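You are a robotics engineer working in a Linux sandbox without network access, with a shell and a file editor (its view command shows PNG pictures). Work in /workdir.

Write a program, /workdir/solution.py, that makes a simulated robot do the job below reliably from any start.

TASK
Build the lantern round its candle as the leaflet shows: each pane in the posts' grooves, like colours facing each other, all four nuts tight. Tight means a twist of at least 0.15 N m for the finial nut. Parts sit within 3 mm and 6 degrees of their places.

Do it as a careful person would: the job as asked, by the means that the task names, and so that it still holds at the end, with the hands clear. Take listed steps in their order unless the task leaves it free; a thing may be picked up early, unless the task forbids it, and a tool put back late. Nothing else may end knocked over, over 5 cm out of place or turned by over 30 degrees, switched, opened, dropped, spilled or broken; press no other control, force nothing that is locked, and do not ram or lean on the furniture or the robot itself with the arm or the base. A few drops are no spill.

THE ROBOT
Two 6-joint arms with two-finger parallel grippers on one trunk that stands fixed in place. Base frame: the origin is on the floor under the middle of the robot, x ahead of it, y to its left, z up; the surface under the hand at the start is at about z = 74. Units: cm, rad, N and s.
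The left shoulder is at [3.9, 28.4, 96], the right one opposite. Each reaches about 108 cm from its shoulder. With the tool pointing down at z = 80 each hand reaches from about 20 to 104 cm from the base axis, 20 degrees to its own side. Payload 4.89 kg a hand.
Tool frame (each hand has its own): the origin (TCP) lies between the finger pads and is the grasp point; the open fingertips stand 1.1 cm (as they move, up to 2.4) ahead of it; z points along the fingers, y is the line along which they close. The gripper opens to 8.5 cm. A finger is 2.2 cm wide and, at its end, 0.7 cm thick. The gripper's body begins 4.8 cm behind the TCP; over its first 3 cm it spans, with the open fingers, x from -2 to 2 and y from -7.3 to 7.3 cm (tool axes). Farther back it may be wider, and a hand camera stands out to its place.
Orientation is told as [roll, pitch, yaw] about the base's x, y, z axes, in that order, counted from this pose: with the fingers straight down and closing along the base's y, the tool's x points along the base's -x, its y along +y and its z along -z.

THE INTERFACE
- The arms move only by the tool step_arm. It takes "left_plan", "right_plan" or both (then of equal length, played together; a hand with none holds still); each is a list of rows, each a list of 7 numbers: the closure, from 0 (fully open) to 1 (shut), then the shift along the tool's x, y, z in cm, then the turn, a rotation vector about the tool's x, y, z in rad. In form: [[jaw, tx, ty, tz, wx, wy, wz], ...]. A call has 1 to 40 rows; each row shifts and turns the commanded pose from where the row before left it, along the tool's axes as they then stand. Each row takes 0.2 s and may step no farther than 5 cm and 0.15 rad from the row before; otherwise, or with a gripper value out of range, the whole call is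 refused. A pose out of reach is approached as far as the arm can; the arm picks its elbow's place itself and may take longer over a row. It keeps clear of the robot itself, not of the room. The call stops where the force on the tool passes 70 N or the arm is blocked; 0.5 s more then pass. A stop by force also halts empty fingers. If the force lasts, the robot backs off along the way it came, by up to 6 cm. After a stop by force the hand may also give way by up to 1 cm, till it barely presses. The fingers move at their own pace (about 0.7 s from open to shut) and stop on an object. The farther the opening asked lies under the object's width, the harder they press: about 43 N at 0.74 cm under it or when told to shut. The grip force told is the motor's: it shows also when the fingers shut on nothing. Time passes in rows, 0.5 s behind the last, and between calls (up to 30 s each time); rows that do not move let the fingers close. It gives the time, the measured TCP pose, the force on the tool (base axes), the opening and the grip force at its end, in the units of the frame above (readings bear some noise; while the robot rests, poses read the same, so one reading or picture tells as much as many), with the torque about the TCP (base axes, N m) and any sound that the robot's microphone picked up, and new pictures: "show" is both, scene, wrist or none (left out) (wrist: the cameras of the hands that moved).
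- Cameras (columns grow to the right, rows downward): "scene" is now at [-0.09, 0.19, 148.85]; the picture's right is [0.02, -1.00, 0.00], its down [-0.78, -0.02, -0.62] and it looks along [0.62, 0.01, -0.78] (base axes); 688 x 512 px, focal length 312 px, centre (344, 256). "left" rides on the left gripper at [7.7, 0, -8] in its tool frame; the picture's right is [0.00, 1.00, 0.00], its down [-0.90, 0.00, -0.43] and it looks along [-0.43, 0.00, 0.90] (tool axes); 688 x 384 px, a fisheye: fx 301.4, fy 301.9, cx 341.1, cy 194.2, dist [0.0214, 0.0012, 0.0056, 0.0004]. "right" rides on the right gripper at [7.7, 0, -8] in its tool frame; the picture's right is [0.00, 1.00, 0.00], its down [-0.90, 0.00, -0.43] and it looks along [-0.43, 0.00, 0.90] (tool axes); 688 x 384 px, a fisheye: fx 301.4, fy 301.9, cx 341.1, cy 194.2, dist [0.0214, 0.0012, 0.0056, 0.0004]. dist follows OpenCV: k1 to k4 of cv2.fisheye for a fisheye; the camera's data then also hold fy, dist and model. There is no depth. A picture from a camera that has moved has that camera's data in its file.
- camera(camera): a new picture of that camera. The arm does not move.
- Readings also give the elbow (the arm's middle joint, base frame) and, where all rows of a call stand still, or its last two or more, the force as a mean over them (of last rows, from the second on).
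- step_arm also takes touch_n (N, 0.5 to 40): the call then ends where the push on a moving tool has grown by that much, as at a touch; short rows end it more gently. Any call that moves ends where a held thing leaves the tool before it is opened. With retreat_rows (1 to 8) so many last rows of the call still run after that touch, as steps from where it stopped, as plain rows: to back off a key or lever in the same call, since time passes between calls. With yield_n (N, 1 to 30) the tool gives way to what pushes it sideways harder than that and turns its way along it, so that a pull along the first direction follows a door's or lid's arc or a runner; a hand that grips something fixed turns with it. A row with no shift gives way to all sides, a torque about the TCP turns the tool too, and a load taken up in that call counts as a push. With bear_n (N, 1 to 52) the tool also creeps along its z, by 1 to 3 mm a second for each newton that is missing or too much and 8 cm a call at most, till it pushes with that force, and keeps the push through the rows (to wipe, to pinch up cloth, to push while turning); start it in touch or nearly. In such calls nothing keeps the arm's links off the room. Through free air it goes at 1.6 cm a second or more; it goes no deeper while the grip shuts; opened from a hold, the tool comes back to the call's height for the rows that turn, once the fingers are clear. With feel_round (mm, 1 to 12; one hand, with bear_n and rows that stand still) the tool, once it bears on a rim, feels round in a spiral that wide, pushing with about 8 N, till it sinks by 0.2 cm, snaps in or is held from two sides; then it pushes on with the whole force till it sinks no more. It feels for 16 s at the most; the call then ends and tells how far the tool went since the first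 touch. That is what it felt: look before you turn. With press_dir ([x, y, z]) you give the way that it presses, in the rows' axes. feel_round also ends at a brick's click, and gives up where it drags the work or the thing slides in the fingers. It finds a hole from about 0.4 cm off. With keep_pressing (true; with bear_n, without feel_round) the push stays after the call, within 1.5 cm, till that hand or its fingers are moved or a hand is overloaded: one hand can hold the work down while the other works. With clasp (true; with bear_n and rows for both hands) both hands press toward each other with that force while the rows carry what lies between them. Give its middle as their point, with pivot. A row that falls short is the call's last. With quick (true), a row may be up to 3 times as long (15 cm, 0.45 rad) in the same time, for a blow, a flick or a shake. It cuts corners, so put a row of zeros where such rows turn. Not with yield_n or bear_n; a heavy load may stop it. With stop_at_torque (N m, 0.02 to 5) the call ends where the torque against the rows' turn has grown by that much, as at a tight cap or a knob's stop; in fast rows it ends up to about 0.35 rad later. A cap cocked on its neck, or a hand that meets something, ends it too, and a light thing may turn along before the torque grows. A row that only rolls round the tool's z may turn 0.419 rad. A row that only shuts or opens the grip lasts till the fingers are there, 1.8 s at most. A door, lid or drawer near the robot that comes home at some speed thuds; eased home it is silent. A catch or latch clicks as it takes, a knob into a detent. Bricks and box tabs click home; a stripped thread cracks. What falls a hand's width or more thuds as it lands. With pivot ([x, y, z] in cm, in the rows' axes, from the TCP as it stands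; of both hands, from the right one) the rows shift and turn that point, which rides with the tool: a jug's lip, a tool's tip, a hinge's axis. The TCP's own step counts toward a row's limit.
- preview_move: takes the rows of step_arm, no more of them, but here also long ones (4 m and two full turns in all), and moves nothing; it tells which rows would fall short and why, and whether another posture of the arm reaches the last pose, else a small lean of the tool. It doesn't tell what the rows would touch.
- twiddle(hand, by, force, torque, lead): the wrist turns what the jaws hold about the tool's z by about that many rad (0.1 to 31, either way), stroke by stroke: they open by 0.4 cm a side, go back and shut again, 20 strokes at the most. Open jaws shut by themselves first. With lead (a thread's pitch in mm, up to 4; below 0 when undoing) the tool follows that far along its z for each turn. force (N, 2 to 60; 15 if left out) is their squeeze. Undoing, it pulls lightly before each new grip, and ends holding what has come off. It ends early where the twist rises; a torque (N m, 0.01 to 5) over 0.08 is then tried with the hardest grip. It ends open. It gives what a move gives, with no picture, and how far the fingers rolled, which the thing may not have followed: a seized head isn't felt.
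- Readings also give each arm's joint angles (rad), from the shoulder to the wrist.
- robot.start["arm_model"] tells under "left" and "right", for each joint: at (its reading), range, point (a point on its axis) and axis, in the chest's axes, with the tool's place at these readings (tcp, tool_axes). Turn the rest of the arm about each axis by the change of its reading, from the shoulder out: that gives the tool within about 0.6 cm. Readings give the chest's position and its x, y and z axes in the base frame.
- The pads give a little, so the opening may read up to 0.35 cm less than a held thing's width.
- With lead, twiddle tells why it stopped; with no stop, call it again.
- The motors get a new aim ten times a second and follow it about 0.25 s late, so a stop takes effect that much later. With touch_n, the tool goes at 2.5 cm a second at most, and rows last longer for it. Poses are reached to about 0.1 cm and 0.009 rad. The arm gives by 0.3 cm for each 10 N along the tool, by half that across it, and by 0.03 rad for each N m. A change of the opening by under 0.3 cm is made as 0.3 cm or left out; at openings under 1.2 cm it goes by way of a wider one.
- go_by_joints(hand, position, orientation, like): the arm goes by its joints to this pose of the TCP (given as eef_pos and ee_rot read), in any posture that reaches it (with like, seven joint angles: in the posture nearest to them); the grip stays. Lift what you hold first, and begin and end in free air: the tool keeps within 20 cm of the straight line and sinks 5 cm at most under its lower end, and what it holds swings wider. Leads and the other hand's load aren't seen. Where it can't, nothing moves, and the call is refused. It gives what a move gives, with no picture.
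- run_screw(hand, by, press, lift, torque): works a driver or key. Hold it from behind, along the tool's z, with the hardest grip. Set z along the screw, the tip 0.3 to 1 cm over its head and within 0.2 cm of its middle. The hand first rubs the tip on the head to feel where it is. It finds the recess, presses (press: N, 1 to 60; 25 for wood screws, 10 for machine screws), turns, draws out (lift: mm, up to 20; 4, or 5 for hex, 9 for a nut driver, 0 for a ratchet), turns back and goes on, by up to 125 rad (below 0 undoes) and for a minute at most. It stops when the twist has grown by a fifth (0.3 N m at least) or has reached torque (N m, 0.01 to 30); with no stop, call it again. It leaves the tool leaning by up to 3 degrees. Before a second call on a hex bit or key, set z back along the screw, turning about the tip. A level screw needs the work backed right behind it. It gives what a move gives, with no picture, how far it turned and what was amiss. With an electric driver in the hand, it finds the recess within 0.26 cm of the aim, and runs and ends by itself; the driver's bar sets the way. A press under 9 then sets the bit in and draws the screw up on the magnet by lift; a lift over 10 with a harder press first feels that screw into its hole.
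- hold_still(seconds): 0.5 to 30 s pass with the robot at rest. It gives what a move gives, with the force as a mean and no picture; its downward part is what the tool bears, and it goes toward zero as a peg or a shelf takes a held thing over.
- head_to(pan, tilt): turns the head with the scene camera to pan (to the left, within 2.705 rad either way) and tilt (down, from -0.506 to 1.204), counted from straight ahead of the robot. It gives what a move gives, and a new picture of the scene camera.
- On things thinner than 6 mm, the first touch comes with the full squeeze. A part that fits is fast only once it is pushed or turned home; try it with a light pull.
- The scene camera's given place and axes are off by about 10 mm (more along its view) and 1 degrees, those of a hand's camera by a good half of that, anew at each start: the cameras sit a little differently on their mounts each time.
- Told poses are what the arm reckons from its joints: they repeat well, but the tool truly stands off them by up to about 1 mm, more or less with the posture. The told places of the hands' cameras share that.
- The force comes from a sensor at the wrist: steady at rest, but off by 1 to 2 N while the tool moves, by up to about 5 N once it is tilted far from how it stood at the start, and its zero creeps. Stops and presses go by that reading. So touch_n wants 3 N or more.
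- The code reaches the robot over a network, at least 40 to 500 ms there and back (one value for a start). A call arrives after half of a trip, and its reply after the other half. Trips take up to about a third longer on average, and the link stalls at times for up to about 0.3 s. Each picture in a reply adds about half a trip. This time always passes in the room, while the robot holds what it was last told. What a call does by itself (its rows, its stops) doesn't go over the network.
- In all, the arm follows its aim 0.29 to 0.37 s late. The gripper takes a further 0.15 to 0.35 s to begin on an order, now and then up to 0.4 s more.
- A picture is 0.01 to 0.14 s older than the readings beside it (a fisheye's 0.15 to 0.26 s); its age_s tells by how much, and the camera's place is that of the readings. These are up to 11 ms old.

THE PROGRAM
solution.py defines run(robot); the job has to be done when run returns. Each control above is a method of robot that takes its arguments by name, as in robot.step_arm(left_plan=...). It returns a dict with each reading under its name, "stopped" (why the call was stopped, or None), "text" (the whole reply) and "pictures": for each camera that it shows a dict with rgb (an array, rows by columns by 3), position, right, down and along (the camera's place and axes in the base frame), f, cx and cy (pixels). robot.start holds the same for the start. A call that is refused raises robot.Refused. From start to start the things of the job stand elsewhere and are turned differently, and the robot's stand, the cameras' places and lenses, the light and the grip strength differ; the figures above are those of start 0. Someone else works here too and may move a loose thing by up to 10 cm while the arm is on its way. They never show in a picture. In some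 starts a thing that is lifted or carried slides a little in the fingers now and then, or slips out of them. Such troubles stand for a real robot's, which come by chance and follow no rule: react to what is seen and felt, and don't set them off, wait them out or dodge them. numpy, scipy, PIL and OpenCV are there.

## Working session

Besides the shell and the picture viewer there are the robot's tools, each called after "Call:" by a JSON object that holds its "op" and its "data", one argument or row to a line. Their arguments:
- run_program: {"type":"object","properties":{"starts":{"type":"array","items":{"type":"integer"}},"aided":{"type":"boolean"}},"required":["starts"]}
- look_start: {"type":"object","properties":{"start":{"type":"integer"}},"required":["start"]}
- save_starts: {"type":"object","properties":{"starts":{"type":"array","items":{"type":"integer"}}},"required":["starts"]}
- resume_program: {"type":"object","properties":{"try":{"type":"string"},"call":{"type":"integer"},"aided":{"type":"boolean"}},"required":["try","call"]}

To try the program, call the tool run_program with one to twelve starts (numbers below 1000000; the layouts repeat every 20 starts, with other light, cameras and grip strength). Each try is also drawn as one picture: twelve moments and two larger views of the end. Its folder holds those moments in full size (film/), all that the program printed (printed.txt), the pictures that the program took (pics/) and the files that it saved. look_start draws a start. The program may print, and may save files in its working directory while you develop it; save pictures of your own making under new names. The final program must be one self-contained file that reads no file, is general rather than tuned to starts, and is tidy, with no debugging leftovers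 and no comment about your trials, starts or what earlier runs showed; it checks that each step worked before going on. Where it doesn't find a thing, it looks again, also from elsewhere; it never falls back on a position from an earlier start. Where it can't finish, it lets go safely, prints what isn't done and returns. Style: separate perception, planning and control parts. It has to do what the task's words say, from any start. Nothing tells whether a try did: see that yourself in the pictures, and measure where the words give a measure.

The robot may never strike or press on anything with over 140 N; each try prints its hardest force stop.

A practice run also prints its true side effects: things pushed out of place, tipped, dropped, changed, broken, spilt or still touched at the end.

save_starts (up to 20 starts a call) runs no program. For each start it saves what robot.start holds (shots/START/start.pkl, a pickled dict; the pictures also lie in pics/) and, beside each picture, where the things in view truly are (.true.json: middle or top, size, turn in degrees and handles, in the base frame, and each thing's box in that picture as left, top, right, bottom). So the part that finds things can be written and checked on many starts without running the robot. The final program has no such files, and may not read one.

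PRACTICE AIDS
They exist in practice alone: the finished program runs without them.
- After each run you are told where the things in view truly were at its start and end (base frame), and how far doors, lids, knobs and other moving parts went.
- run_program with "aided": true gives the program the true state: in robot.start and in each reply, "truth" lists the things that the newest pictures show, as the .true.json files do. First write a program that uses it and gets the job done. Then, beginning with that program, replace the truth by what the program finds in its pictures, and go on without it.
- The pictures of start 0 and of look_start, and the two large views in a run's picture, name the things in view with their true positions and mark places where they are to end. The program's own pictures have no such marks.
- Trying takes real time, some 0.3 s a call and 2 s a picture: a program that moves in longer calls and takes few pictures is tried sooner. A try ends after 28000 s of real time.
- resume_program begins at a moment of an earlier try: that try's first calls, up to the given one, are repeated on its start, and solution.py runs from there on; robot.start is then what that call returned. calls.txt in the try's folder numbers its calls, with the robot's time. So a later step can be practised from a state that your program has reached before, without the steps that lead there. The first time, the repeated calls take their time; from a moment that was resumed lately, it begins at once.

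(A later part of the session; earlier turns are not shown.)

```bash
cd /workdir && cat src/a_geometry.py src/b_fit.py
```

```text
"""Builds the leaded lantern: candle, posts, panes, roof and nuts, in the leaflet's order.

Units are cm, rad and N. A pose is a 4 x 4 matrix. A part's own frame has its
origin in the middle of its foot, with z up.
"""
from collections import Counter
from dataclasses import dataclass, replace
from functools import cache, partial
from itertools import product

import cv2
import numpy as np
from scipy.ndimage import gaussian_filter1d
from scipy.spatial.transform import Rotation

# =============================================================================
# The kit, the hand and geometry helpers
# =============================================================================

QUARTER = np.pi / 2
UP = np.array([0, 0, 1.0])

BASE_HALF, BASE_FLOOR, BASE_RIM = 6.9, 1.2, 1.1
RING_INNER, RING_OUTER, RING_TOP = 2.32, 2.61, 1.85
ROD_OFFSET, ROD_RADIUS, ROD_TOP = 5.2, 0.3, 13.4
CANDLE_RADIUS, CANDLE_BRIM, CANDLE_HEIGHT = 2.2, 2.15, 5.45
POST_HALF, POST_HEIGHT, BORE_RADIUS = 1.0, 11.0, 0.35
GROOVE_PLAY = 0.11
PANE_HALF, PANE_SKIN, PANE_HEIGHT, PANE_BEVEL = 4.5, 0.15, 10.8, 0.2
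ROOF_HALF, ROOF_PLATE, ROOF_HOLE = 6.6, 0.3, 0.4
DOME_RADIUS, DOME_BRIM = 3.55, 1.1
KNOB_RADIUS, KNOB_BRIM, KNOB_TOP = 1.8, 4.0, 4.2
NUT_RADIUS, NUT_COLLAR, NUT_HEIGHT = 1.3, 1.3, 2.2
BOARD_HALF, BOARD_TOP, PEG_TOP, PEG_OFFSET = 6.0, 1.4, 3.0, 3.3
RACK_HALF, RACK_FLOOR, RACK_TOP, RACK_SLOTS = (5.0, 8.0), 0.8, 3.4, (-6, -2, 2, 6)
LEAFLET_HALF, LEAFLET_DEPTH, LEAFLET_HEIGHT = 21.0, 19.3, 26.5

FULL_OPENING = 8.5
FINGERS_DOWN = np.diag([-1.0, 1.0, -1.0])


def pose(position=(0, 0, 0), axes=None):
    result = np.eye(4)
    result[:3, 3] = position
    if axes is not None:
        result[:3, :3] = axes
    return result


def rotation(vector):
    return cv2.Rodrigues(np.asarray(vector, float))[0]


def rotation_vector(axes):
    return Rotation.from_matrix(axes[:3, :3]).as_rotvec()


def upright(position, yaw=0.0):
    return pose(position, rotation([0, 0, yaw]))


def lying(position, yaw, slope=0.0):
    """A toppled part's frame: its y is level, and its z points toward yaw and rises by slope."""
    return pose(position, rotation([0, 0, yaw]) @ rotation([0, QUARTER - slope, 0]))


def tool_pose(position, yaw=0.0, tilt=0.0):
    """Fingers down, turned by yaw, and leaning away from the hand's camera by tilt."""
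    return pose(position, rotation([0, 0, yaw]) @ rotation([0, -tilt, 0]) @ FINGERS_DOWN)


def inverse(frame):
    return pose(-frame[:3, :3].T @ frame[:3, 3], frame[:3, :3].T)


def carry_points(frame, points):
    return np.asarray(points, float) @ frame[:3, :3].T + frame[:3, 3]


def shifted(frame, offset):
    return pose(frame[:3, 3] + offset, frame[:3, :3])


def raised(frame, height):
    return shifted(frame, [0, 0, height])


def at_height(frame, z):
    return raised(frame, z - frame[2, 3])


def nudged(frame, step):
    """The frame shifted by step[:3] and turned by step[3:], both in its own axes."""
    return frame @ pose(step[:3], rotation(step[3:]))


def yaw_of(frame):
    """The turn about the vertical, read from the y axis so that it also suits a leaning tool."""
    return np.arctan2(-frame[0, 1], frame[1, 1])


def lean_of(frame):
    return np.arccos(min(1.0, abs(frame[2, 2])))


def wrapped(angle, period=2 * np.pi):
    return (angle + period / 2) % period - period / 2


def gap(first, second):
    """The distance between two frames, seen from above."""
    return float(np.hypot(*(first[:2, 3] - second[:2, 3])))


def corner_shift(first, second):
    """How far the farthest of the rods' places shifts between two frames."""
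    rods = corners(ROD_OFFSET)
    return float(np.linalg.norm(carry_points(first, rods) - carry_points(second, rods), axis=1).max())


@dataclass
class Solid:
    """A block that stands on its frame, with its upright edges rounded by radius."""
    frame: np.ndarray
    half: tuple
    height: float
    radius: float = 0.0

    @property
    def top(self):
        rises = self.frame[2]
        return (rises[3] + max(0, self.height * rises[2])
                + np.abs(rises[:2]) @ self.half + self.radius * np.hypot(*rises[:2]))

    def moved(self, frame):
        return Solid(frame @ self.frame, self.half, self.height, self.radius)

    def distance(self, points):
        """How far each point lies outside; below zero within."""
        local = carry_points(inverse(self.frame), points)
        flat = np.abs(local[..., :2]) - self.half
        side = np.linalg.norm(np.maximum(flat, 0), axis=-1) + np.minimum(flat.max(-1), 0) - self.radius
        end = np.abs(local[..., 2] - self.height / 2) - self.height / 2
        return np.hypot(np.maximum(side, 0), np.maximum(end, 0)) + np.minimum(np.maximum(side, end), 0)

    def hides(self, eye, points):
        """Which points lie behind the solid, seen from the eye."""
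        back, half = inverse(self.frame @ pose([0, 0, self.height / 2])), np.add(self.half, 0.9 * self.radius)
        return crosses_box(carry_points(back, eye), carry_points(back, points), np.append(half, self.height / 2))

    def skin(self, spacing=0.7):
        """Points all over the surface."""
        spans = [(-half - self.radius, half + self.radius) for half in self.half] + [(0, self.height)]
        axes = [np.linspace(low, high, int(np.ceil((high - low) / spacing)) + 1) for low, high in spans]
        points = np.stack(np.meshgrid(*axes, indexing="ij"), -1)
        outer = np.ones(points.shape[:3], bool)
        outer[1:-1, 1:-1, 1:-1] = False
        points = points[outer]
        core = np.clip(points[:, :2], np.negative(self.half), self.half)
        out = points[:, :2] - core
        points[:, :2] = core + out * np.minimum(1, self.radius / (np.linalg.norm(out, axis=1, keepdims=True) + 1e-9))
        return carry_points(self.frame, points)


def crosses_box(start, ends, half):
    """Whether each line from start to an end passes through the box of these half sizes round the origin."""
    way = ends - start
    way = np.where(np.abs(way) < 1e-9, 1e-9, way)
    first, second = (-half - start) / way, (half - start) / way
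    enter, leave = np.minimum(first, second).max(-1), np.maximum(first, second).min(-1)
    return (enter < leave) & (enter < 1) & (leave > 0)


def block(half_x, half_y, height, foot=(0, 0, 0)):
    return Solid(pose(foot), (half_x, half_y), height)


def cylinder(radius, height, foot=(0, 0, 0)):
    return Solid(pose(foot), (0, 0), height, radius)


def corners(offset):
    return [(x * offset, y * offset, 0) for x, y in ((1, 1), (-1, 1), (-1, -1), (1, -1))]


SHAPES = {
    "base": [block(BASE_HALF, BASE_HALF, BASE_FLOOR), *(cylinder(ROD_RADIUS, ROD_TOP, at) for at in corners(ROD_OFFSET))],
    "candle": [cylinder(CANDLE_RADIUS, CANDLE_HEIGHT)],
    "post": [block(POST_HALF, POST_HALF, POST_HEIGHT)],
    "pane": [block(PANE_HALF, PANE_SKIN, PANE_HEIGHT)],
    "roof": [block(ROOF_HALF, ROOF_HALF, ROOF_PLATE), cylinder(DOME_RADIUS, DOME_BRIM), cylinder(KNOB_RADIUS, KNOB_TOP)],
    "nut": [cylinder(NUT_RADIUS, NUT_HEIGHT)],
    "board": [block(BOARD_HALF, BOARD_HALF, BOARD_TOP), *(cylinder(ROD_RADIUS, PEG_TOP, at) for at in corners(PEG_OFFSET))],
    "rack": [block(*RACK_HALF, RACK_TOP)],
    "leaflet": [block(3, LEAFLET_HALF, np.hypot(LEAFLET_DEPTH, LEAFLET_HEIGHT), (3, 0, 0))
                .moved(pose(axes=rotation([0, np.arctan2(LEAFLET_DEPTH, LEAFLET_HEIGHT), 0])))],
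}


@dataclass(eq=False)
class Thing:
    kind: str
    pose: np.ndarray
    colour: str = ""

    @property
    def name(self):
        return f"{self.colour} {self.kind}".strip()

    @property
    def solids(self):
        return [solid.moved(self.pose) for solid in SHAPES[self.kind]]

    @property
    def top(self):
        return max(solid.top for solid in self.solids)

    @property
    def toppled(self):
        return self.pose[2, 2] < np.cos(0.15)

    def end_for_end(self):
        return Thing(self.kind, self.pose @ pose(SHAPES[self.kind][0].height * UP, rotation([np.pi, 0, 0])))


def table_under(things):
    return next(thing.pose[2, 3] for thing in things if thing.kind == "base")


def fingertip(opening):
    """How far the fingertips stand ahead of the TCP."""
    return 1.1 + 5.4 * (np.sqrt(1 - ((opening / 2 - 0.5) / 5.715) ** 2) - 0.755)


def hand_boxes(opening):
    """The gripper as (middle, half sizes) boxes in the tool frame."""
    tip, half = fingertip(opening), opening / 2
    boxes = [((0, 0, -6.3), (2.0, 7.3 - 0.15 * (FULL_OPENING - opening), 1.5))]
    for side in (-1, 1):
        boxes.append(((0, side * (half + 0.4), tip - 1.0), (1.1, 0.4, 1.0)))
        boxes.append(((0, side * (half + 0.7), tip - 3.0), (1.15, 0.7, 1.0)))
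        boxes.append(((0, side * (half + 1.9), (tip - 8.6) / 2), (1.9, 1.6, (tip + 1.0) / 2)))
    return [(np.array(middle, float), np.array(size)) for middle, size in boxes]


_PITCH = np.radians(25.5)
NOMINAL_MOUNT = pose([7.7, 0, -8], np.array([[0, 1, 0],
                                             [-np.cos(_PITCH), 0, -np.sin(_PITCH)],
                                             [-np.sin(_PITCH), 0, np.cos(_PITCH)]]).T)
from a_geometry import *
# =============================================================================
# Perception: cameras and the fitting of edge models
# =============================================================================

IMAGE_CIRCLE = 330


class View:
    """A picture of a hand's fisheye camera, with the poses of tool and camera."""

    def __init__(self, picture, tcp, mount, opening):
        self.rgb = picture["rgb"].astype(np.float32)
        self.focal = np.array([picture["f"], picture["fy"]])
        self.centre = np.array([picture["cx"], picture["cy"]])
        self.dist = picture["dist"]
        left, _, right = np.linalg.svd(np.column_stack([picture[k] for k in ("right", "down", "along")]))
        self.tool = pose(tcp, left @ right @ NOMINAL_MOUNT[:3, :3].T)
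        self.camera = self.tool @ mount
        self.opening = opening
        self.load = []              # solids in the hand that block the view
        self.wood = None            # the table's tint in this camera

    @property
    def eye(self):
        return self.camera[:3, 3]

    def _bend(self, angle):
        return 1 + sum(k * angle ** (2 * n + 2) for n, k in enumerate(self.dist))

    def pixels(self, local):
        """Where points, given in the camera's frame, show in the picture."""
        radius = np.maximum(np.hypot(local[..., 0], local[..., 1]), 1e-9)
        angle = np.minimum(np.arctan2(radius, local[..., 2]), 1.6)
        return local[..., :2] * (angle * self._bend(angle) / radius)[..., None] * self.focal + self.centre

    def project(self, points):
        return self.pixels(carry_points(inverse(self.camera), points))

    def rays(self, pixels):
        flat = (np.asarray(pixels, float) - self.centre) / self.focal
        bent = angle = np.maximum(np.linalg.norm(flat, axis=-1), 1e-9)
        for _ in range(6):
            angle = bent / self._bend(np.minimum(angle, 1.4))
        local = np.concatenate([flat * (np.sin(angle) / bent)[..., None], np.cos(angle)[..., None]], -1)
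        return local @ self.camera[:3, :3].T

    def sees(self, points):
        """Which points are in the picture and not behind the hand's own fingers or load."""
        pixels, (rows, columns) = self.project(points), self.rgb.shape[:2]
        seen = ((pixels > 4) & (pixels < [columns - 4, rows - 4])).all(-1)
        seen &= np.linalg.norm(pixels - self.centre, axis=-1) < IMAGE_CIRCLE
        back = inverse(self.tool)
        eye, ends = carry_points(back, self.eye), carry_points(back, points)
        for middle, half in hand_boxes(self.opening):
            seen &= ~crosses_box(eye - middle, ends - middle, half + 0.06)
        for solid in self.load:
            seen &= ~solid.hides(self.eye, points)
        return seen

    def colours(self, pixels):
        return resample(self.rgb, pixels)


def resample(image, pixels):
    grid = np.asarray(pixels, np.float32).reshape(len(pixels), -1, 2)
    values = cv2.remap(image, grid, None, cv2.INTER_CUBIC, borderMode=cv2.BORDER_REPLICATE)
    return values.reshape(np.shape(pixels)[:-1] + image.shape[2:])


GAMMA = 2.2

# How an edge's inner side differs from its outer side, as a direction in RGB.
ANY = np.zeros(3)
DARKER = -np.array([0.75, 0.6, 0.28])
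BRASSY = np.array([0.75, 0.55, -0.37])
LESS_BLUE = np.array([0.3, 0.0, -0.95])
YELLOW = np.array([0.35, 0.2, -0.91])
PALER = np.array([0.1, 0.4, 0.9])
AMBER = np.array([0.7, 0.0, -0.7])
VIOLET = np.array([0.2, -0.8, 0.57])


class Edges:
    """Points along a part's edges: place, direction, outward side, contrast and name of each."""

    def __init__(self):
        self.rows, self.names = np.zeros((0, 4, 3)), np.zeros(0, "U8")

    def add(self, name, points, along, outward, contrast):
        self.rows = np.concatenate([self.rows, np.stack(np.broadcast_arrays(points, along, outward, contrast), 1)])
        self.names = np.concatenate([self.names, [name] * len(points)])

    def line(self, name, start, end, outward, contrast, spacing, margin=0.12):
        start, end = np.array(start, float), np.array(end, float)
        length = np.linalg.norm(end - start)
        steps = np.linspace(margin, length - margin, max(2, round(length / spacing)))[:, None]
        along = (end - start) / length
        self.add(name, start + steps * along, along, np.array(outward, float), contrast)

    def circle(self, name, middle, radius, contrast, count, eye=None, facing=None):
        """With facing 1 or -1, only the arc that is turned to the eye or away from it."""
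        angles = np.linspace(0, 2 * np.pi, count, endpoint=False)
        outward = np.stack([np.cos(angles), np.sin(angles), 0 * angles], 1)
        if facing:
            outward = outward[facing * (outward @ (eye - middle) - radius) > 0]
        self.add(name, middle + radius * outward, np.cross([0, 0, 1], outward), outward, contrast)

    def flanks(self, name, radius, low, high, eye, contrast, spacing):
        """The two outlines of an upright cylinder."""
        distance = np.hypot(*eye[:2])
        if distance > 1.5 * radius:
            for side in (-1, 1):
                angle = np.arctan2(eye[1], eye[0]) + side * np.arccos(radius / distance)
                out = np.array([np.cos(angle), np.sin(angle), 0])
                self.line(name, radius * out + [0, 0, low], radius * out + [0, 0, high], out, contrast, spacing)


def box_sides(half_x, half_y):
    """For each side of an upright box: its normal, its direction, its distance and its half length."""
    for quarter in range(4):
        axes = rotation([0, 0, quarter * QUARTER])
        depth, half = (half_x, half_y) if quarter % 2 == 0 else (half_y, half_x)
        yield axes[:, 0], axes[:, 1], depth, half


def box_flanks(edges, half_x, half_y, low, high, eye, contrast, spacing):
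    """The upright edges of a box that bound it against what lies behind."""
    for x in (-half_x, half_x):
        for y in (-half_y, half_y):
            if ((eye[0] - x) * x > 0) != ((eye[1] - y) * y > 0):
                out = np.cross([0, 0, 1], eye - [x, y, 0])
                out *= np.sign(out @ [x, y, 0]) / np.linalg.norm(out)
                edges.line("flank", [x, y, low], [x, y, high], out, contrast, spacing)


def base_edges(eye):
    edges = Edges()
    for out, along, depth, half in box_sides(BASE_HALF, BASE_HALF):
        if eye @ out < depth + 0.3:
            middle = out * depth + UP * BASE_RIM
            edges.line("plate", middle - along * half, middle + along * half, out, DARKER, 0.55, 0.6)
    edges.circle("ring", UP * RING_TOP, RING_OUTER, BRASSY, 48, eye, -1)
    edges.circle("ring", UP * RING_TOP, RING_INNER, -BRASSY, 48, eye, 1)
    return edges


def candle_edges(eye):
    edges = Edges()
    edges.circle("top", UP * CANDLE_HEIGHT, CANDLE_BRIM, PALER, 48, eye, -1)
    edges.circle("brim", UP * CANDLE_HEIGHT, CANDLE_BRIM, ANY, 48, eye, 1)
    edges.flanks("flank", CANDLE_RADIUS, 1.0, CANDLE_HEIGHT, eye, ANY, 0.4)
    return edges


def toppled_candle_edges(eye):
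    edges = Edges()
    for height, way in ((CANDLE_HEIGHT, 1), (0, -1)):
        edges.circle("brim", UP * height, CANDLE_BRIM, ANY, 48, eye, None if (eye[2] - height) * way > 5 else 1)
    edges.flanks("flank", CANDLE_RADIUS, 0, CANDLE_HEIGHT, eye, ANY, 0.3)
    return edges


def post_edges(eye):
    edges = Edges()
    for height, way in ((POST_HEIGHT, 1), (0, -1)):
        end_shows = (eye[2] - height) * way > 2
        if end_shows:
            edges.circle("bore", UP * height, BORE_RADIUS, DARKER, 20)
        for (out, along, depth, half), side in product(box_sides(POST_HALF, POST_HALF), (-1, 1)):
            if end_shows or eye @ out > depth + 1:
                middle = out * depth + UP * height
                edges.line("rim", middle + side * along * 0.2, middle + side * along * half, out, ANY, 0.16)
    box_flanks(edges, POST_HALF, POST_HALF, 0.2, POST_HEIGHT - 0.2, eye, ANY, 0.45)
    return edges


def pane_edges(eye, tint):
    """A pane's four corners are cut off, so that an end that faces the eye shows two edges at its top."""
    edges, inner = Edges(), PANE_HALF - PANE_BEVEL
    for side in (-1, 1):
        out, foot = np.array([0, side, 0]), np.array([[inner, side * PANE_SKIN, 0], [-inner, side * PANE_SKIN, 0]])
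        faces_eye = eye @ out > PANE_SKIN + 0.5
        edges.line("side", *(foot + UP * PANE_HEIGHT), out, ANY if faces_eye else tint, 0.4, 0.2)
        if faces_eye:
            edges.line("foot", *foot, out, tint, 0.4, 0.2)
        out, across = np.array([side, 0, 0]), np.array([0, PANE_SKIN, 0])
        upper, lower = inner * out + UP * PANE_HEIGHT, PANE_HALF * out + UP * (PANE_HEIGHT - PANE_BEVEL)
        if eye @ out > PANE_HALF + 0.5:
            ends = [(upper, ANY), (lower, ANY), (PANE_HALF * out + UP * PANE_BEVEL, tint)]
        else:
            ends = [(lower if (eye - upper) @ (out + UP) > 0 else upper, tint)]
        for middle, contrast in ends:
            edges.line("end", middle - across, middle + across, out, contrast, 0.02)
    box_flanks(edges, PANE_HALF, PANE_SKIN, 0.2, PANE_HEIGHT - 0.2, eye, tint, 0.5)
    return edges


def roof_edges(eye):
    edges = Edges()
    for out, along, depth, half in box_sides(ROOF_HALF, ROOF_HALF):
        middle = out * depth + UP * (ROOF_PLATE if eye @ out < depth else 0)
        edges.line("plate", middle - along * half, middle + along * half, out, DARKER, 0.45, 0.4)
    edges.circle("dome", UP * DOME_BRIM, DOME_RADIUS, -DARKER, 48, eye, 1)
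    edges.circle("knob", UP * KNOB_BRIM, KNOB_RADIUS, BRASSY, 32, eye, -1)
    return edges


def nut_edges(eye):
    edges = Edges()
    edges.circle("foot", UP * 0, NUT_RADIUS, LESS_BLUE, 60, eye, 1)
    edges.circle("collar", UP * NUT_COLLAR, NUT_RADIUS, YELLOW, 60, eye, -1)
    return edges


def find_steps(view, pixels, normals, contrasts, reach):
    """For each pixel, the offset along its normal to the nearest fitting step in colour, and its strength."""
    offsets = np.arange(-reach - 2, reach + 2.01, 0.25)
    sideways = normals[:, ::-1] * [-1, 1]
    grid = (pixels[:, None, None] + offsets[:, None, None] * normals[:, None, None]
            + np.array([-1.2, 0, 1.2])[:, None] * sideways[:, None, None])
    profiles = np.maximum(view.colours(grid).mean(2), 0) + 1
    if reach < 2:                                   # a lens blurs light, not pixel values
        level = profiles.mean(1, keepdims=True)
        profiles = level * (profiles / level) ** GAMMA / GAMMA
    fall = -4 * gaussian_filter1d(profiles, 2.8, axis=1, order=1, mode="nearest")
    slope = np.where(contrasts.any(1)[:, None], np.einsum("nsc,nc->ns", fall, contrasts),
                     np.linalg.norm(fall, axis=2))
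    peaks = (slope >= np.roll(slope, 1, 1)) & (slope > np.roll(slope, -1, 1)) & (np.abs(offsets) <= reach)
    merit = np.sqrt(np.maximum(slope, 0)) * peaks * np.exp(-0.5 * (offsets / (reach + 0.5)) ** 2)
    rows, best = np.arange(len(pixels)), np.clip(merit.argmax(1), 2, len(offsets) - 3)
    before, top, after = (slope[rows, best + step] for step in (-2, 0, 2))
    fine = np.clip(0.5 * (before - after) / np.minimum(before - 2 * top + after, -1e-6), -1, 1)
    return offsets[best] + 0.5 * fine, np.where(merit[rows, best] > 0, top, 0)


@dataclass
class Fit:
    """A fitted pose, and for each point that was in view its edge's name and whether it was met."""
    pose: np.ndarray
    mount_step: np.ndarray
    names: np.ndarray
    met: np.ndarray

    def share(self, *names):
        chosen = np.isin(self.names, names) if names else np.ones(len(self.met), bool)
        return float(self.met[chosen].mean()) if chosen.sum() >= 2 else 0.0


def match_edges(view, camera, place, model, reach, hidden):
    """Model points with the pixels at which their edges show, the edges' normals and their strength."""
    local = inverse(camera) @ place
    edges = model(inverse(local)[:3, 3])
    world = carry_points(place, edges.rows[:, 0])
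    keep = view.sees(world)
    if hidden:
        keep &= ~hidden(view, world)
    points, along, outward, contrasts = edges.rows[keep].transpose(1, 0, 2)
    if not len(points):
        return points, np.zeros((0, 2)), np.zeros((0, 2)), np.zeros(0), edges.names[keep]
    pixels, ahead, outside = (view.pixels(carry_points(local, points + 0.01 * way)) for way in (0, along, outward))
    normals = (ahead - pixels)[:, ::-1] * [-1, 1]
    normals *= np.where(((outside - pixels) * normals).sum(1) < 0, -1, 1)[:, None]
    normals /= np.linalg.norm(normals, axis=1, keepdims=True) + 1e-12
    offsets, strength = find_steps(view, pixels, normals, contrasts, reach)
    return points, pixels + offsets[:, None] * normals, normals, strength, edges.names[keep]


def fit_edges(views, model, start, spread, reaches=(6, 3, 1.5, 1.5), mount_spread=(0,) * 6, hidden=None,
              pivot=(0, 0, 0)):
    """Moves a model from its start pose until its edges lie on those in the views.

    spread tells how far each shift and turn about the pivot may be off (0 holds it);
    mount_spread does the same for the camera on its hand.
    """
    spread = np.array([*spread, *mount_spread], float)
    free, step = np.flatnonzero(spread), np.zeros(12)

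    def poses(step):
        place = nudged(start @ pose(pivot), step[:6]) @ inverse(pose(pivot))
        return place, [nudged(view.camera, step[6:]) for view in views]

    def misses(step):
        place, cameras = poses(step)
        return np.concatenate([
            ((view.pixels(carry_points(inverse(camera) @ place, points)) - pixels) * normals).sum(1)
            for view, camera, (points, pixels, normals, _, _) in zip(views, cameras, matches)])

    for reach in reaches:
        place, cameras = poses(step)
        matches = [match_edges(view, camera, place, model, reach, hidden) for view, camera in zip(views, cameras)]
        strength = np.concatenate([match[3] for match in matches])
        trust = np.clip((strength - 1.5) / 8, 0, 1) / 0.5 ** 2
        for softness in (0.6 * reach, 0.3 * reach, 0.25 * reach):
            miss = misses(step)
            slopes = np.stack([(misses(step + 1e-4 * np.eye(12)[n]) - miss) / 1e-4 for n in free], 1)
            weighted = slopes.T * trust / (1 + (miss / softness) ** 2)
            prior = 1 / spread[free] ** 2
            step[free] -= np.linalg.solve(weighted @ slopes + np.diag(prior), weighted @ miss + prior * step[free])
    met = (np.abs(misses(step)) < 1.3) & (strength > 2.5)
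    return Fit(poses(step)[0], step[6:], np.concatenate([match[4] for match in matches]), met)


def calibrate(views, base):
    """The base's pose and the camera's true mount, from one hand's views of the base."""
    fit = fit_edges(views, base_edges, base, (2, 2, 0.15, 0, 0, 0.1), (16, 10, 5, 2.5, 1.5, 1.5),
                    mount_spread=(0.6, 0.6, 0.6, 0.015, 0.015, 0.015))
    return fit, nudged(inverse(views[0].tool) @ views[0].camera, fit.mount_step)
```

```bash
cd /workdir && cat src/c_find.py src/c_measure.py
```

```text
from b_fit import *
# =============================================================================
# Perception: finding the parts on the table
# =============================================================================

CELL = 0.25
GRID_X, GRID_Y = np.arange(26, 122, CELL), np.arange(-58, 58, CELL)
GRID = np.stack(np.meshgrid(GRID_X, GRID_Y, indexing="ij"), -1)
MATERIALS = ("wood", "timber", "iron", "brass", "amber", "violet", "wax", "paper")


def tints(rgb):
    """Redness, blueness and lightness on a log scale, so that light and colour cast only shift them."""
    red, green, blue = np.moveaxis(np.log(np.maximum(rgb, 0) + 6), -1, 0)
    return np.stack([red - green, blue - green, green], -1)


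def wood_tint(views, table):
    """The table's redness and blueness in one camera's views."""
    spots = np.insert(GRID[48:260:6, 70:400:6].reshape(-1, 2), 2, table, axis=1)
    seen = [tints(view.colours(view.project(spots[view.sees(spots)]))) for view in views]
    return np.median(np.concatenate(seen), 0)[:2]


def ramp(values, low, high):
    return np.clip((values - low) / (high - low), 0, 1)


def materials(view):
    """For each pixel, how much it looks like each material, and whether it shows the table's things at all."""
    red, blue, light = np.moveaxis(tints(cv2.GaussianBlur(view.rgb, (0, 0), 1.0)) - [*view.wood, 0], -1, 0)
    pixels = np.stack(np.meshgrid(np.arange(0, red.shape[1], 2), np.arange(0, red.shape[0], 2)), -1)
    valid = view.sees((view.eye + 30 * view.rays(pixels)).reshape(-1, 3)).reshape(pixels.shape[:2])
    valid = cv2.erode(cv2.resize(valid.astype(np.uint8), red.shape[::-1]), np.ones((7, 7))) > 0
    bare = valid & (np.abs(red) < 0.04) & (np.abs(blue) < 0.06)
    light = light - np.median(light[bare if bare.sum() > 2000 else valid])
    orange = red - 0.1 + 0.17 * blue
    grey = ramp(blue, 0.12, 0.19) * ramp(red, 0.04, -0.04)
    dark = ramp(blue, 0.0, 0.07) * ramp(red, 0.07, 0.02)
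    found = {
        "wood": ramp(np.abs(red), 0.09, 0.05) * ramp(np.abs(blue), 0.13, 0.08) * ramp(light, -0.7, -0.5),
        "timber": ramp(red, 0.04, 0.08) * ramp(np.abs(blue + 0.1), 0.28, 0.2) * ramp(light, -0.15, -0.3),
        "iron": np.maximum(grey * ramp(light, -0.2, -0.4), dark * ramp(light, -0.7, -0.9)),
        "brass": ramp(blue, -0.18, -0.32) * ramp(orange, 0.03, -0.02),
        "amber": ramp(blue, -0.22, -0.38) * ramp(orange, 0.02, 0.08),
        "violet": ramp(blue, 0.2, 0.4) * ramp(red, 0.03, 0.1),
        "wax": ramp(blue - red, 0.11, 0.17) * ramp(blue - red, 0.32, 0.26) * ramp(light, -0.1, 0.1),
        "paper": ramp(blue - red, 0.22, 0.3) * ramp(red, 0.04, -0.04) * ramp(light, -0.3, -0.1),
    }
    return [(layer * valid).astype(np.float32) for layer in (*(found[name] for name in MATERIALS), valid)]


class Evidence:
    """What a set of views tells about each spot above the table."""

    def __init__(self, views, table):
        self.views, self.table = views, table
        self.layers = [materials(view) for view in views]
        self.sums = {}

    def seen_at(self, height, pictures):
        """For each view, its weight at each spot of this height, and its pictures drawn onto the grid."""
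        points = np.insert(GRID, 2, self.table + height, axis=2)
        for view, layers in zip(self.views, pictures):
            pixels, way = view.project(points).astype(np.float32), view.eye - points
            yield ((np.maximum(way[..., 2], 0) / np.linalg.norm(way, axis=-1)) ** 3,
                   np.array([cv2.remap(layer, pixels, None, cv2.INTER_LINEAR) for layer in layers]))

    def votes(self, height):
        """For each material, the weight of the views that show it at this height; under "all", of all views."""
        if height not in self.sums:
            total = sum(weight * layers for weight, layers in self.seen_at(height, self.layers))
            self.sums[height] = dict(zip((*MATERIALS, "all"), total.astype(np.float32)))
        return self.sums[height]

    def edges(self, height):
        """How well the views agree on an edge at this height, as a complex number at twice the angle of its normal."""
        total, pictures = 0, [(tints(view.rgb)[..., 2], layers[-1]) for view, layers in zip(self.views, self.layers)]
        for weight, (light, valid) in self.seen_at(height, pictures):
            slope = np.einsum("a,aij->ij", [1, 1j], np.gradient(cv2.GaussianBlur(light, (0, 0), 0.7)))
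            total = total + weight * valid * slope ** 2 / (np.abs(slope) ** 2 + 0.04 ** 2)
        return total / (self.votes(height)["all"] + 0.1)

    def share(self, material, height):
        votes = self.votes(height)
        return votes[material] / (votes["all"] + 0.1)

    def outline(self, height, *names, against=("wood", "paper")):
        """Where the materials show and next to no view sees what lies beneath."""
        seen, bare = (sum(self.votes(height)[name] for name in group) for group in (names, against))
        return seen / (seen + 2.5 * bare + 0.1)


def stencil(half, yaw=0.0, radius=0.0, middle=(0, 0)):
    """A rounded rectangle as an averaging kernel for maps of the grid."""
    size = int((np.hypot(*half) + radius + np.hypot(*middle)) / CELL) + 1
    cells = np.stack(np.mgrid[-size:size + 1, -size:size + 1], -1) * CELL
    beyond = np.maximum(np.abs(cells @ rotation([0, 0, yaw])[:2, :2] - middle) - half, 0)
    return ramp(np.linalg.norm(beyond, axis=-1), radius + CELL, radius).astype(np.float32)


def mean_under(layer, kernel):
    return cv2.filter2D(layer, -1, kernel / kernel.sum(), borderType=cv2.BORDER_CONSTANT)


def standing_out(layer, half, yaw=0.0, radius=0.0, rim=1.5):
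    """For each spot, by how much the layer is higher within the outline than in a rim round it."""
    inner, outer = stencil(half, yaw, radius), stencil(half, yaw, radius + rim)
    inside, whole = mean_under(layer, inner), mean_under(layer, outer)
    return (inside - whole) * outer.sum() / (outer.sum() - inner.sum())


def ground_of(frame, half, radius):
    """The cells of the grid that lie under a rounded rectangle."""
    return Solid(frame, half, 1, radius).distance(np.insert(GRID, 2, frame[2, 3] + 0.5, axis=2)) < 0


class Finder:
    """Picks things out of the evidence one by one; what is found hides its ground from later searches."""

    def __init__(self, evidence):
        self.share, self.outline, self.edges, self.table = evidence.share, evidence.outline, evidence.edges, evidence.table
        count, patches, areas, _ = cv2.connectedComponentsWithStats((self.share("wood", 0) > 0.8).astype(np.uint8))
        self.free = np.zeros(GRID.shape[:2], np.uint8)
        if count > 1:
            bare = patches == 1 + areas[1:, cv2.CC_STAT_AREA].argmax()
            cv2.fillConvexPoly(self.free, cv2.convexHull(np.argwhere(bare)[:, ::-1]), 1)
        self.table_area = cv2.erode(self.free, np.ones((9, 9)))
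        self.top = GRID[cv2.erode(self.free, np.ones((65, 65))) > 0]

    def best(self, merit, yaws=(0.0,), foot=0.0):
        """The highest merit among the free spots and the yaws, and the pose that has it."""
        maps = np.array([merit(yaw) * self.free for yaw in yaws])
        turn, row, column = np.unravel_index(maps.argmax(), maps.shape)
        return float(maps[turn, row, column]), upright([*GRID[row, column], self.table + foot], yaws[turn])

    def cover(self, frame, half, radius):
        self.free[ground_of(frame, half, radius)] = 0

    def leaflet(self):
        paper = self.outline(0.3, "paper", against=("wood",))

        def merit(yaw):
            strip, apron = stencil((1, LEAFLET_HALF), yaw, 0, (1, 0)), stencil((1, LEAFLET_HALF), yaw, 0, (-1, 0))
            ends = sum(stencil((1, 2), yaw, 0, (1, side * (LEAFLET_HALF + 2))) for side in (-1, 1))
            return mean_under(paper, strip) - mean_under(paper, apron) - 0.5 * mean_under(paper, ends)

        merit, frame = self.best(merit, np.radians(np.arange(-30, 31, 1.5)))
        if merit < 0.45:
            return []
        behind = ground_of(frame @ pose([30, 0, 0]), (30, LEAFLET_HALF), 0.3)
        self.free[behind] = self.table_area[behind] = 0
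        return [Thing("leaflet", frame)]

    def plates(self, kinds):
        """The wide things. The surest goes first, since they resemble each other."""
        iron, timber = self.outline(1.0, "iron"), self.outline(1.6, "timber")
        filled = self.outline(2.2, "timber", "amber", "violet")
        knob = mean_under(self.share("brass", KNOB_TOP), stencil((0, 0), 0, 1.2))
        signs = {"base": (iron, -knob, QUARTER), "roof": (iron, knob - 1, QUARTER),
                 "board": (timber, 0, QUARTER), "rack": (filled, 0, np.pi)}

        def search(kind):
            layer, bonus, period = signs[kind]
            return self.best(lambda yaw: standing_out(layer, SHAPES[kind][0].half, yaw) + 0.5 * bonus,
                             np.arange(-period / 2, period / 2, np.radians(3)))

        things = []
        for kind in sorted(kinds, key=lambda kind: -search(kind)[0]):
            merit, frame = search(kind)
            print(kind, round(merit, 2)) #DBG
            if merit > 0.3:
                things.append(Thing(kind, frame))
                self.cover(frame, SHAPES[kind][0].half, 0.5)
        return things

    def small_things(self, kind, count, layer, half, radius):
        """Up to so many things of this outline."""
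        yaws = np.arange(6) * QUARTER / 6 if half else (0.0,)
        merits = {yaw: standing_out(layer, (half, half), yaw, radius, 1.0) for yaw in yaws}
        things = []
        for _ in range(count):
            merit, frame = self.best(merits.get, yaws)
            print(kind, round(merit, 2), end="; ") #DBG
            if merit < 0.5:
                break
            things.append(Thing(kind, frame))
            self.cover(frame, (0, 0), 2 * (half + radius))
        return things

    def along(self, layer, points):
        return resample(layer, (points[:, 1::-1] - GRID[0, 0, ::-1]) / CELL).mean()

    def posts(self, board):
        """The posts on the board's pegs."""
        column = mean_under(np.min([self.share("iron", height) for height in (5, 8.5, 12)], 0), stencil((0, 0), 0, 0.5))
        column = cv2.dilate(column, np.ones((5, 5)))
        frames = [raised(board.pose @ pose(peg), BOARD_TOP) for peg in corners(PEG_OFFSET)]
        print("posts", [round(float(self.along(column, frame[None, :3, 3])), 2) for frame in frames]) #DBG
        return [Thing("post", frame) for frame in frames if self.along(column, frame[None, :3, 3]) > 0.58]

    def panes(self, rack):
        """The panes in the rack's slots."""
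        things, line = [], np.outer(np.linspace(-3, 3, 13), [1, 0, 0])

        def merit(colour, offsets):
            return self.along(self.share(colour, PANE_HEIGHT - 0.3), carry_points(rack.pose, offsets))

        for slot in RACK_SLOTS:
            best, colour, y = max((merit(colour, line + [0, y, 0]), colour, y)
                                  for colour in ("amber", "violet") for y in slot + np.arange(-0.8, 0.81, 0.1))
            print("pane", colour, round(float(best), 2), round(y - slot, 1), end="; ") #DBG
            if best > 0.7:
                ends = np.outer(np.linspace(-0.8, 0, 5), [1, 0, 0]) + [PANE_HALF, 0, 0]
                x = max(np.arange(-2, 2.01, 0.1), key=lambda x: sum(
                    merit(colour, side * ends + [x, y, 0]) - merit(colour, side * (ends + [1, 0, 0]) + [x, y, 0])
                    for side in (-1, 1)))
                print(round(x, 1), end="; ") #DBG
                things.append(Thing("pane", rack.pose @ pose([x, y, RACK_FLOOR]), colour))
        return things

    def peaks(self, layer, count, things):
        """The places of the layer's highest peaks, each on the table or on the plate that is there."""
        layer = layer * self.table_area
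        for _ in range(count):
            frame = upright([*GRID[np.unravel_index(layer.argmax(), layer.shape)], self.table])
            layer[ground_of(frame, (0, 0), 3)] = 0
            plates = [thing.solids[0] for thing in things if thing.kind in ("base", "board", "roof")]
            yield raised(frame, max([0] + [plate.height for plate in plates if plate.distance(frame[:3, 3] + 0.1 * UP) < 0]))

    def stray_candles(self, things):
        """Guesses at how a candle stands or lies that has fallen."""
        wax = np.max([self.share("wax", height) for height in (2 * CANDLE_RADIUS, CANDLE_HEIGHT + BASE_FLOOR)], 0)
        frames = list(self.peaks(standing_out(wax, (0, 0), 0, CANDLE_RADIUS - 0.5), 2, things))
        return frames + [lying(frame[:3, 3] + CANDLE_RADIUS * UP, yaw) @ pose(-CANDLE_HEIGHT / 2 * UP)
                         for frame in frames for yaw in np.arange(6) * np.pi / 6]

    def stray_posts(self, things):
        """Guesses at how a post stands, lies or leans that has fallen."""
        column = standing_out(np.min([self.share("iron", height) for height in (5, 8, 10.5)], 0), (0, 0), 0, 0.7)
        for post in things:
            if post.kind == "post":
                column[ground_of(post.pose, (0, 0), 1.9)] = 0
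        standing = [frame @ upright([0, 0, 0], yaw) for frame in self.peaks(column, 2, things) for yaw in (-0.5, 0, 0.5)]
        return standing + self.toppled_posts()

    def toppled_posts(self, count=8):
        """The likeliest poses of an iron bar that has two straight edges along its top."""
        heights, margin = np.arange(1, 11, 0.65), ((0, 0), (60, 60), (60, 60))
        iron = np.pad([self.outline(height, "iron", against=("wood", "paper", "timber")) * self.table_area for height in heights], margin)
        edges = np.pad([self.edges(height).astype(np.complex64) for height in heights], margin)
        feet = 2 * np.argwhere(cv2.dilate(iron[0], np.ones((5, 5)))[::2, ::2] > 0.4)
        axis = np.outer(np.linspace(0.5, POST_HEIGHT - 0.5, 8), UP)
        beside = np.concatenate([axis + [0, 1.8, 0], axis - [0, 1.8, 0], np.outer([-0.8, POST_HEIGHT + 0.8], UP)])
        ridges = np.concatenate([axis + [-POST_HALF, side * POST_HALF, 0] for side in (-1, 1)])

        def mean_at(volume, points):
            rows, columns = (feet[:, None] + np.round(points[:, :2] / CELL).astype(int)).transpose(2, 0, 1)
            return volume[np.abs(points[:, 2:] - heights).argmin(1), rows, columns].mean(1)

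        guesses = []
        for yaw in np.radians(np.arange(0, 360, 5)) if len(feet) else ():
            lines = np.array([cv2.dilate(layer, np.ones((2, 2))) for layer in -(edges * np.exp(-2j * yaw)).real.astype(np.float32)])
            for slope, lift in product((0, 0.14, 0.28, 0.5, 0.75, 1.0), (0, BOARD_TOP)):
                frame = lying((POST_HALF + lift) * UP, yaw, slope)
                merits = (mean_at(iron, carry_points(frame, axis)) - 0.5 * mean_at(iron, carry_points(frame, beside))
                          + mean_at(lines, carry_points(frame, ridges)))
                guesses += [(merits[n], shifted(frame, [*(GRID[0, 0] + (feet[n] - 60) * CELL), self.table]))
                            for n in np.argsort(-merits)[:40]]
        chosen, middle = [], pose(POST_HEIGHT / 2 * UP)
        for merit, frame in sorted(guesses, key=lambda guess: -guess[0])[:4000]:
            if len(chosen) < count and all(gap(frame @ middle, other @ middle) > 1.5 for other in chosen):
                print("        guess", round(merit, 2), (frame @ middle)[:3, 3], frame[:3, 2]) #DBG
                chosen.append(frame)
        return chosen

    def base(self, roofed=False):
        """Roughly where the lantern stands, or None."""
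        self.leaflet()
        if roofed:
            height = BASE_FLOOR + POST_HEIGHT + ROOF_PLATE
            layer = self.outline(height, "iron", "brass")
            merit, frame = self.best(lambda yaw: standing_out(layer, SHAPES["roof"][0].half, yaw),
                                     np.arange(-QUARTER / 2, QUARTER / 2, np.radians(3)))
            return frame if merit > 0.3 else None
        return next((thing.pose for thing in self.plates(["base", "roof"]) if thing.kind == "base"), None)

    def all_round(self, base, wanted):
        """Everything that stands beside the lantern; wanted tells how many of each kind there should be."""
        self.cover(base, SHAPES["base"][0].half, 0.5)
        things = self.leaflet() + self.plates(["board", "rack"] + ["roof"] * wanted["roof"])
        posts = [post for board in things if board.kind == "board" for post in self.posts(board)]
        column = np.min([self.outline(height, "iron", "timber") for height in (2, 5, 8, 10.5)], 0)
        things += posts + self.small_things("post", wanted["post"] - len(posts), column, POST_HALF - 0.1, 0)
        things += [pane for rack in things if rack.kind == "rack" for pane in self.panes(rack)]
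        things += self.small_things("candle", wanted["candle"], self.share("wax", CANDLE_HEIGHT), 0, CANDLE_RADIUS - 0.1)
        return things + self.small_things("nut", wanted["nut"], self.outline(NUT_COLLAR, "brass"), 0, NUT_RADIUS - 0.1)
from c_find import *
# =============================================================================
# Perception: measuring things from close by
# =============================================================================

EDGES = {"base": base_edges, "candle": candle_edges, "post": post_edges, "roof": roof_edges, "nut": nut_edges,
         "amber pane": lambda eye: pane_edges(eye, AMBER), "violet pane": lambda eye: pane_edges(eye, VIOLET)}
ROUND = ("candle", "nut")
SOUND, FAIR = 0.7, 0.55


def edges_of(thing):
    return toppled_candle_edges if thing.kind == "candle" and thing.toppled else EDGES[thing.name]


def hidden_by(things, eye, points):
    hidden = np.zeros(len(points), bool)
    for thing in things:
        for solid in thing.solids:
            hidden |= solid.hides(eye, points)
    return hidden


def group_edges(members, screens=()):
    """One edge model for things whose poses are given in a common frame; the screens only hide edges."""
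    def model(eye):
        edges = Edges()
        for member in members:
            own = edges_of(member)(carry_points(inverse(member.pose), eye))
            own.rows[:, :3] = own.rows[:, :3] @ member.pose[:3, :3].T
            own.rows[:, 0] += member.pose[:3, 3]
            others = [other for other in (*members, *screens) if other is not member]
            keep = ~hidden_by(others, eye, own.rows[:, 0] + 0.02 * UP)
            edges.rows = np.concatenate([edges.rows, own.rows[keep]])
            edges.names = np.concatenate([edges.names, own.names[keep]])
        return edges
    return model


def soundness(fit):
    """The share of the edges that were met. Of a pane, which is seen edge on, the top's sides and ends tell most."""
    return (fit.share() + fit.share("side") + fit.share("end")) / 3 if "end" in fit.names else fit.share()


def best_fit(views, model, start, spread, trials, others=()):
    """Fits from the start pose and, unless that is convincing, also from the start nudged by each trial."""
    def fit(trial):
        return fit_edges(views, model, nudged(start, np.array(trial, float)), spread, (10, 6, 3, 1.5, 1.5),
                         hidden=lambda view, points: hidden_by(others, view.eye, points))

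    best = fit([0] * 6)
    return best if soundness(best) > 0.92 else max([best, *map(fit, trials)], key=soundness)


def measure_resting(view, thing, others, leeway=0.5):
    """Where a thing stands or lies that is within about the leeway of its supposed place, or None."""
    frame = upright(thing.pose[:3, 3], yaw_of(thing.pose))
    member = Thing(thing.kind, inverse(frame) @ thing.pose, thing.colour)
    spread = (leeway, leeway, 0, 0, 0, 0 if thing.kind in ROUND and lean_of(thing.pose) < 0.15 else 0.16 * leeway)
    trials = [(*at, 0, 0, 0) for at in corners(0.7 * leeway)]
    if thing.kind == "post" and not thing.toppled:
        trials += [(0, 0, 0, 0, 0, turn * leeway) for turn in (-1.2, -0.6, 0.6, 1.2)]
    fit = best_fit([view], group_edges([member]), frame, spread, trials, others)
    print(f"      {'toppled' if thing.toppled else 'standing'} {thing.name}: {soundness(fit):.2f}", P(inverse(frame) @ fit.pose)[[0, 1, 5]]) #DBG
    return fit.pose @ member.pose if soundness(fit) > SOUND else None


def wick_on_top(view, candle):
    """Whether a speck shows in the middle of a standing candle's top."""
    x, y = np.meshgrid(*[np.linspace(-1.2, 1.2, 49)] * 2)
    disc = carry_points(candle.pose, np.stack([x, y, np.full_like(x, CANDLE_HEIGHT + 0.2)], -1))
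    light = tints(view.colours(view.project(disc)))[..., 2]
    specks = np.abs(cv2.GaussianBlur(light, (0, 0), 1) - cv2.GaussianBlur(light, (0, 0), 4))
    print("      speck", round(specks[np.hypot(x, y) < 0.6].max() / specks[np.hypot(x, y) > 0.7].mean(), 1)) #DBG
    return specks[np.hypot(x, y) < 0.6].max() > 6 * specks[np.hypot(x, y) > 0.7].mean()


def wick_ahead(views, candle):
    """A lying candle's pose, turned end for end if the wick sticks out more plainly at its foot."""
    def plainness(frame):
        stub = carry_points(frame, np.outer(CANDLE_HEIGHT + np.linspace(0.3, 0.7, 5), UP))
        across = stub + np.linspace(-0.55, 0.55, 23)[:, None, None] * np.cross(frame[:3, 2], UP)
        total = 0.0
        for view in views:
            light = tints(view.colours(view.project(across)))[..., 2]
            left, middle, right = light[:-12], light[6:-6], light[12:]
            total += (np.abs(2 * middle - left - right) - np.abs(left - right)).mean(1).max() * view.sees(stub).all()
        print("      wick", round(total, 2), end="") #DBG
        return total

    return max(candle.pose, candle.end_for_end().pose, key=plainness)


def fit_guess(views, guess, others):
    """Fits a guess at a thing in all directions. Returns how well that bears it out, and the thing."""
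    middle = SHAPES[guess.kind][0].height / 2 * UP
    views = sorted(views, key=lambda view: np.linalg.norm(view.eye - guess.pose[:3, 3]))[:8]
    spread = (0.7, 0.7, 0.7, 0.15, 0.15, 0 if guess.kind in ROUND else 0.25)
    fit = fit_edges(views, edges_of(guess), guess.pose, spread, (12, 8, 5, 3, 1.5, 1.5), pivot=middle,
                    hidden=lambda view, points: hidden_by(others, view.eye, points))
    sunk = table_under(others) - SHAPES[guess.kind][0].moved(fit.pose).skin()[:, 2].min()
    print(f"        {guess.name}: {fit.share():.2f} {len(fit.met)} {sunk:.2f}", carry_points(fit.pose, middle), fit.pose[:3, 2]) #DBG
    return fit.met.sum() / (len(fit.met) + 40) - max(sunk - 0.3, 0), Thing(guess.kind, raised(fit.pose, max(sunk, 0)))


def find_stray(views, kind, guesses, others, fell_at):
    """The post or candle that has fallen, or None. The end that lies nearer to where it fell is taken for its foot."""
    merit, thing = max((fit_guess(views, Thing(kind, guess), others) for guess in guesses), key=lambda fit: fit[0])
    if merit < 0.6:
        return None
    if not thing.toppled:
        return Thing(kind, upright(thing.pose[:3, 3], yaw_of(thing.pose)))
    return min(thing, thing.end_for_end(), key=lambda way: gap(way.pose, fell_at))


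def measure_turn(views, post, things):
    """By how much a post that stands among the things is turned from this pose."""
    others = [thing for thing in things if thing.kind != "post" or gap(thing.pose, post) > 1]
    fit = fit_edges(views, post_edges, post, (0.06, 0.06, 0, 0, 0, 0.15),
                    hidden=lambda view, points: hidden_by(others, view.eye, points))
    return yaw_of(inverse(post) @ fit.pose)


def grooves_ahead(views, frame):
    """The post's frame, turned so that the grooves face its x and y, and how clear that is."""
    notch = np.array([[0.66, 0, POST_HEIGHT], [0.76, 0, POST_HEIGHT], [0.86, 0, POST_HEIGHT]])
    depth = np.zeros(4)
    for quarter in range(4):
        side = frame @ upright([0, 0, 0], quarter * QUARTER)
        for view in views:
            middle, left, right = (tints(view.colours(view.project(carry_points(side, notch + [0, y, 0]))))
                                   for y in (0, 0.55, -0.55))
            depth[quarter] += min(np.linalg.norm(middle - flank, axis=1).mean() for flank in (left, right)) / len(views)
    first = int(np.argmax(depth + np.roll(depth, -1)))
    grooved, plain = np.roll(depth, -first).reshape(2, 2)
    return frame @ upright([0, 0, 0], first * QUARTER), float(grooved.min() - plain.max())


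def between_pads(change, spins):
    """The part of a change, in the tool's axes, that a thing clamped between two flat pads can make."""
    return pose(change[:3, 3] * [1, 0, 1], rotation(rotation_vector(change) * [0, 1, spins]))


def measure_slide(view, held):
    """How a thing, given in the tool's frame, has slid in the fingers, or None if that can't be made out."""
    model, drops = group_edges([held]), np.outer(np.arange(0.6, 4.3, 0.6), -view.tool[2, :3])
    if held.kind == "nut":                          # its outline tells a shift across the view, and little else
        fit = fit_edges([view], model, view.tool, (0.3, 0.05, 0, 0, 0, 0), (8, 4, 2, 1.5))
        print(f"      held {held.name}: {soundness(fit):.2f}", P(inverse(view.tool) @ fit.pose)[:2]) #DBG
        return pose() if abs(carry_points(inverse(view.tool), fit.pose[:3, 3])[0]) < 0.17 else None
    if held.kind == "candle":                       # it slides along its axis
        start = view.tool @ held.pose
        fit = best_fit([view], edges_of(held), start, (0.05, 0.05, 0.3, 0, 0, 0),
                       [(*drop @ held.pose[:3, :3], 0, 0, 0) for drop in drops])
        along = (inverse(start) @ fit.pose)[2, 3]
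        print(f"      held {held.name}: {soundness(fit):.2f}", P(inverse(start) @ fit.pose)[:3]) #DBG
        return pose(along * (along < -0.2) * held.pose[:3, 2]) if soundness(fit) > FAIR else None
    fit = fit_edges([view], model, view.tool, (0.03, 0.05, 0.03, 0.005, 0.003, 0.005), (3, 2, 1.5))
    print(f"      held {held.name}: {soundness(fit):.2f}", P(inverse(view.tool) @ fit.pose)) #DBG
    if soundness(fit) > 0.8:
        return pose()
    spins = held.kind == "roof"
    pitch, spin = (0.03, 0.15) if spins else (0.1, 0.005)
    trials = [(x, 0, 0, 0, 1.2 * turn * pitch, 1.2 * turn * spin) for x in (-0.3, 0, 0.3) for turn in (-1, 0, 1) if x or turn]
    fit = best_fit([view], model, view.tool, (0.3, 0.05, 0.3, 0.005, pitch, spin), trials + [(*drop, 0, 0, 0) for drop in drops])
    print(f"      SLID {held.name}: {soundness(fit):.2f}", P(inverse(view.tool) @ fit.pose)) #DBG
    return between_pads(inverse(view.tool) @ fit.pose, spins) if soundness(fit) > SOUND else None


def fit_lantern(views, base, parts, others, leeway):
    """Fits the base, with the posts and roof that are on it so far. The parts' poses count from the base."""
    rigid = [Thing("base", pose())] + [part for part in parts if part.kind in ("post", "roof")]
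    model = group_edges(rigid, [part for part in parts if part not in rigid])
    return fit_edges(views, model, base, (leeway, leeway, 0, 0, 0, 0.1 * leeway), (4 + 8 * leeway, 5, 2.5, 1.5, 1.5),
                     hidden=lambda view, points: hidden_by(others, view.eye, points))


def P(T): return np.r_[T[:3,3],rotation_vector(T)] #DBG
```

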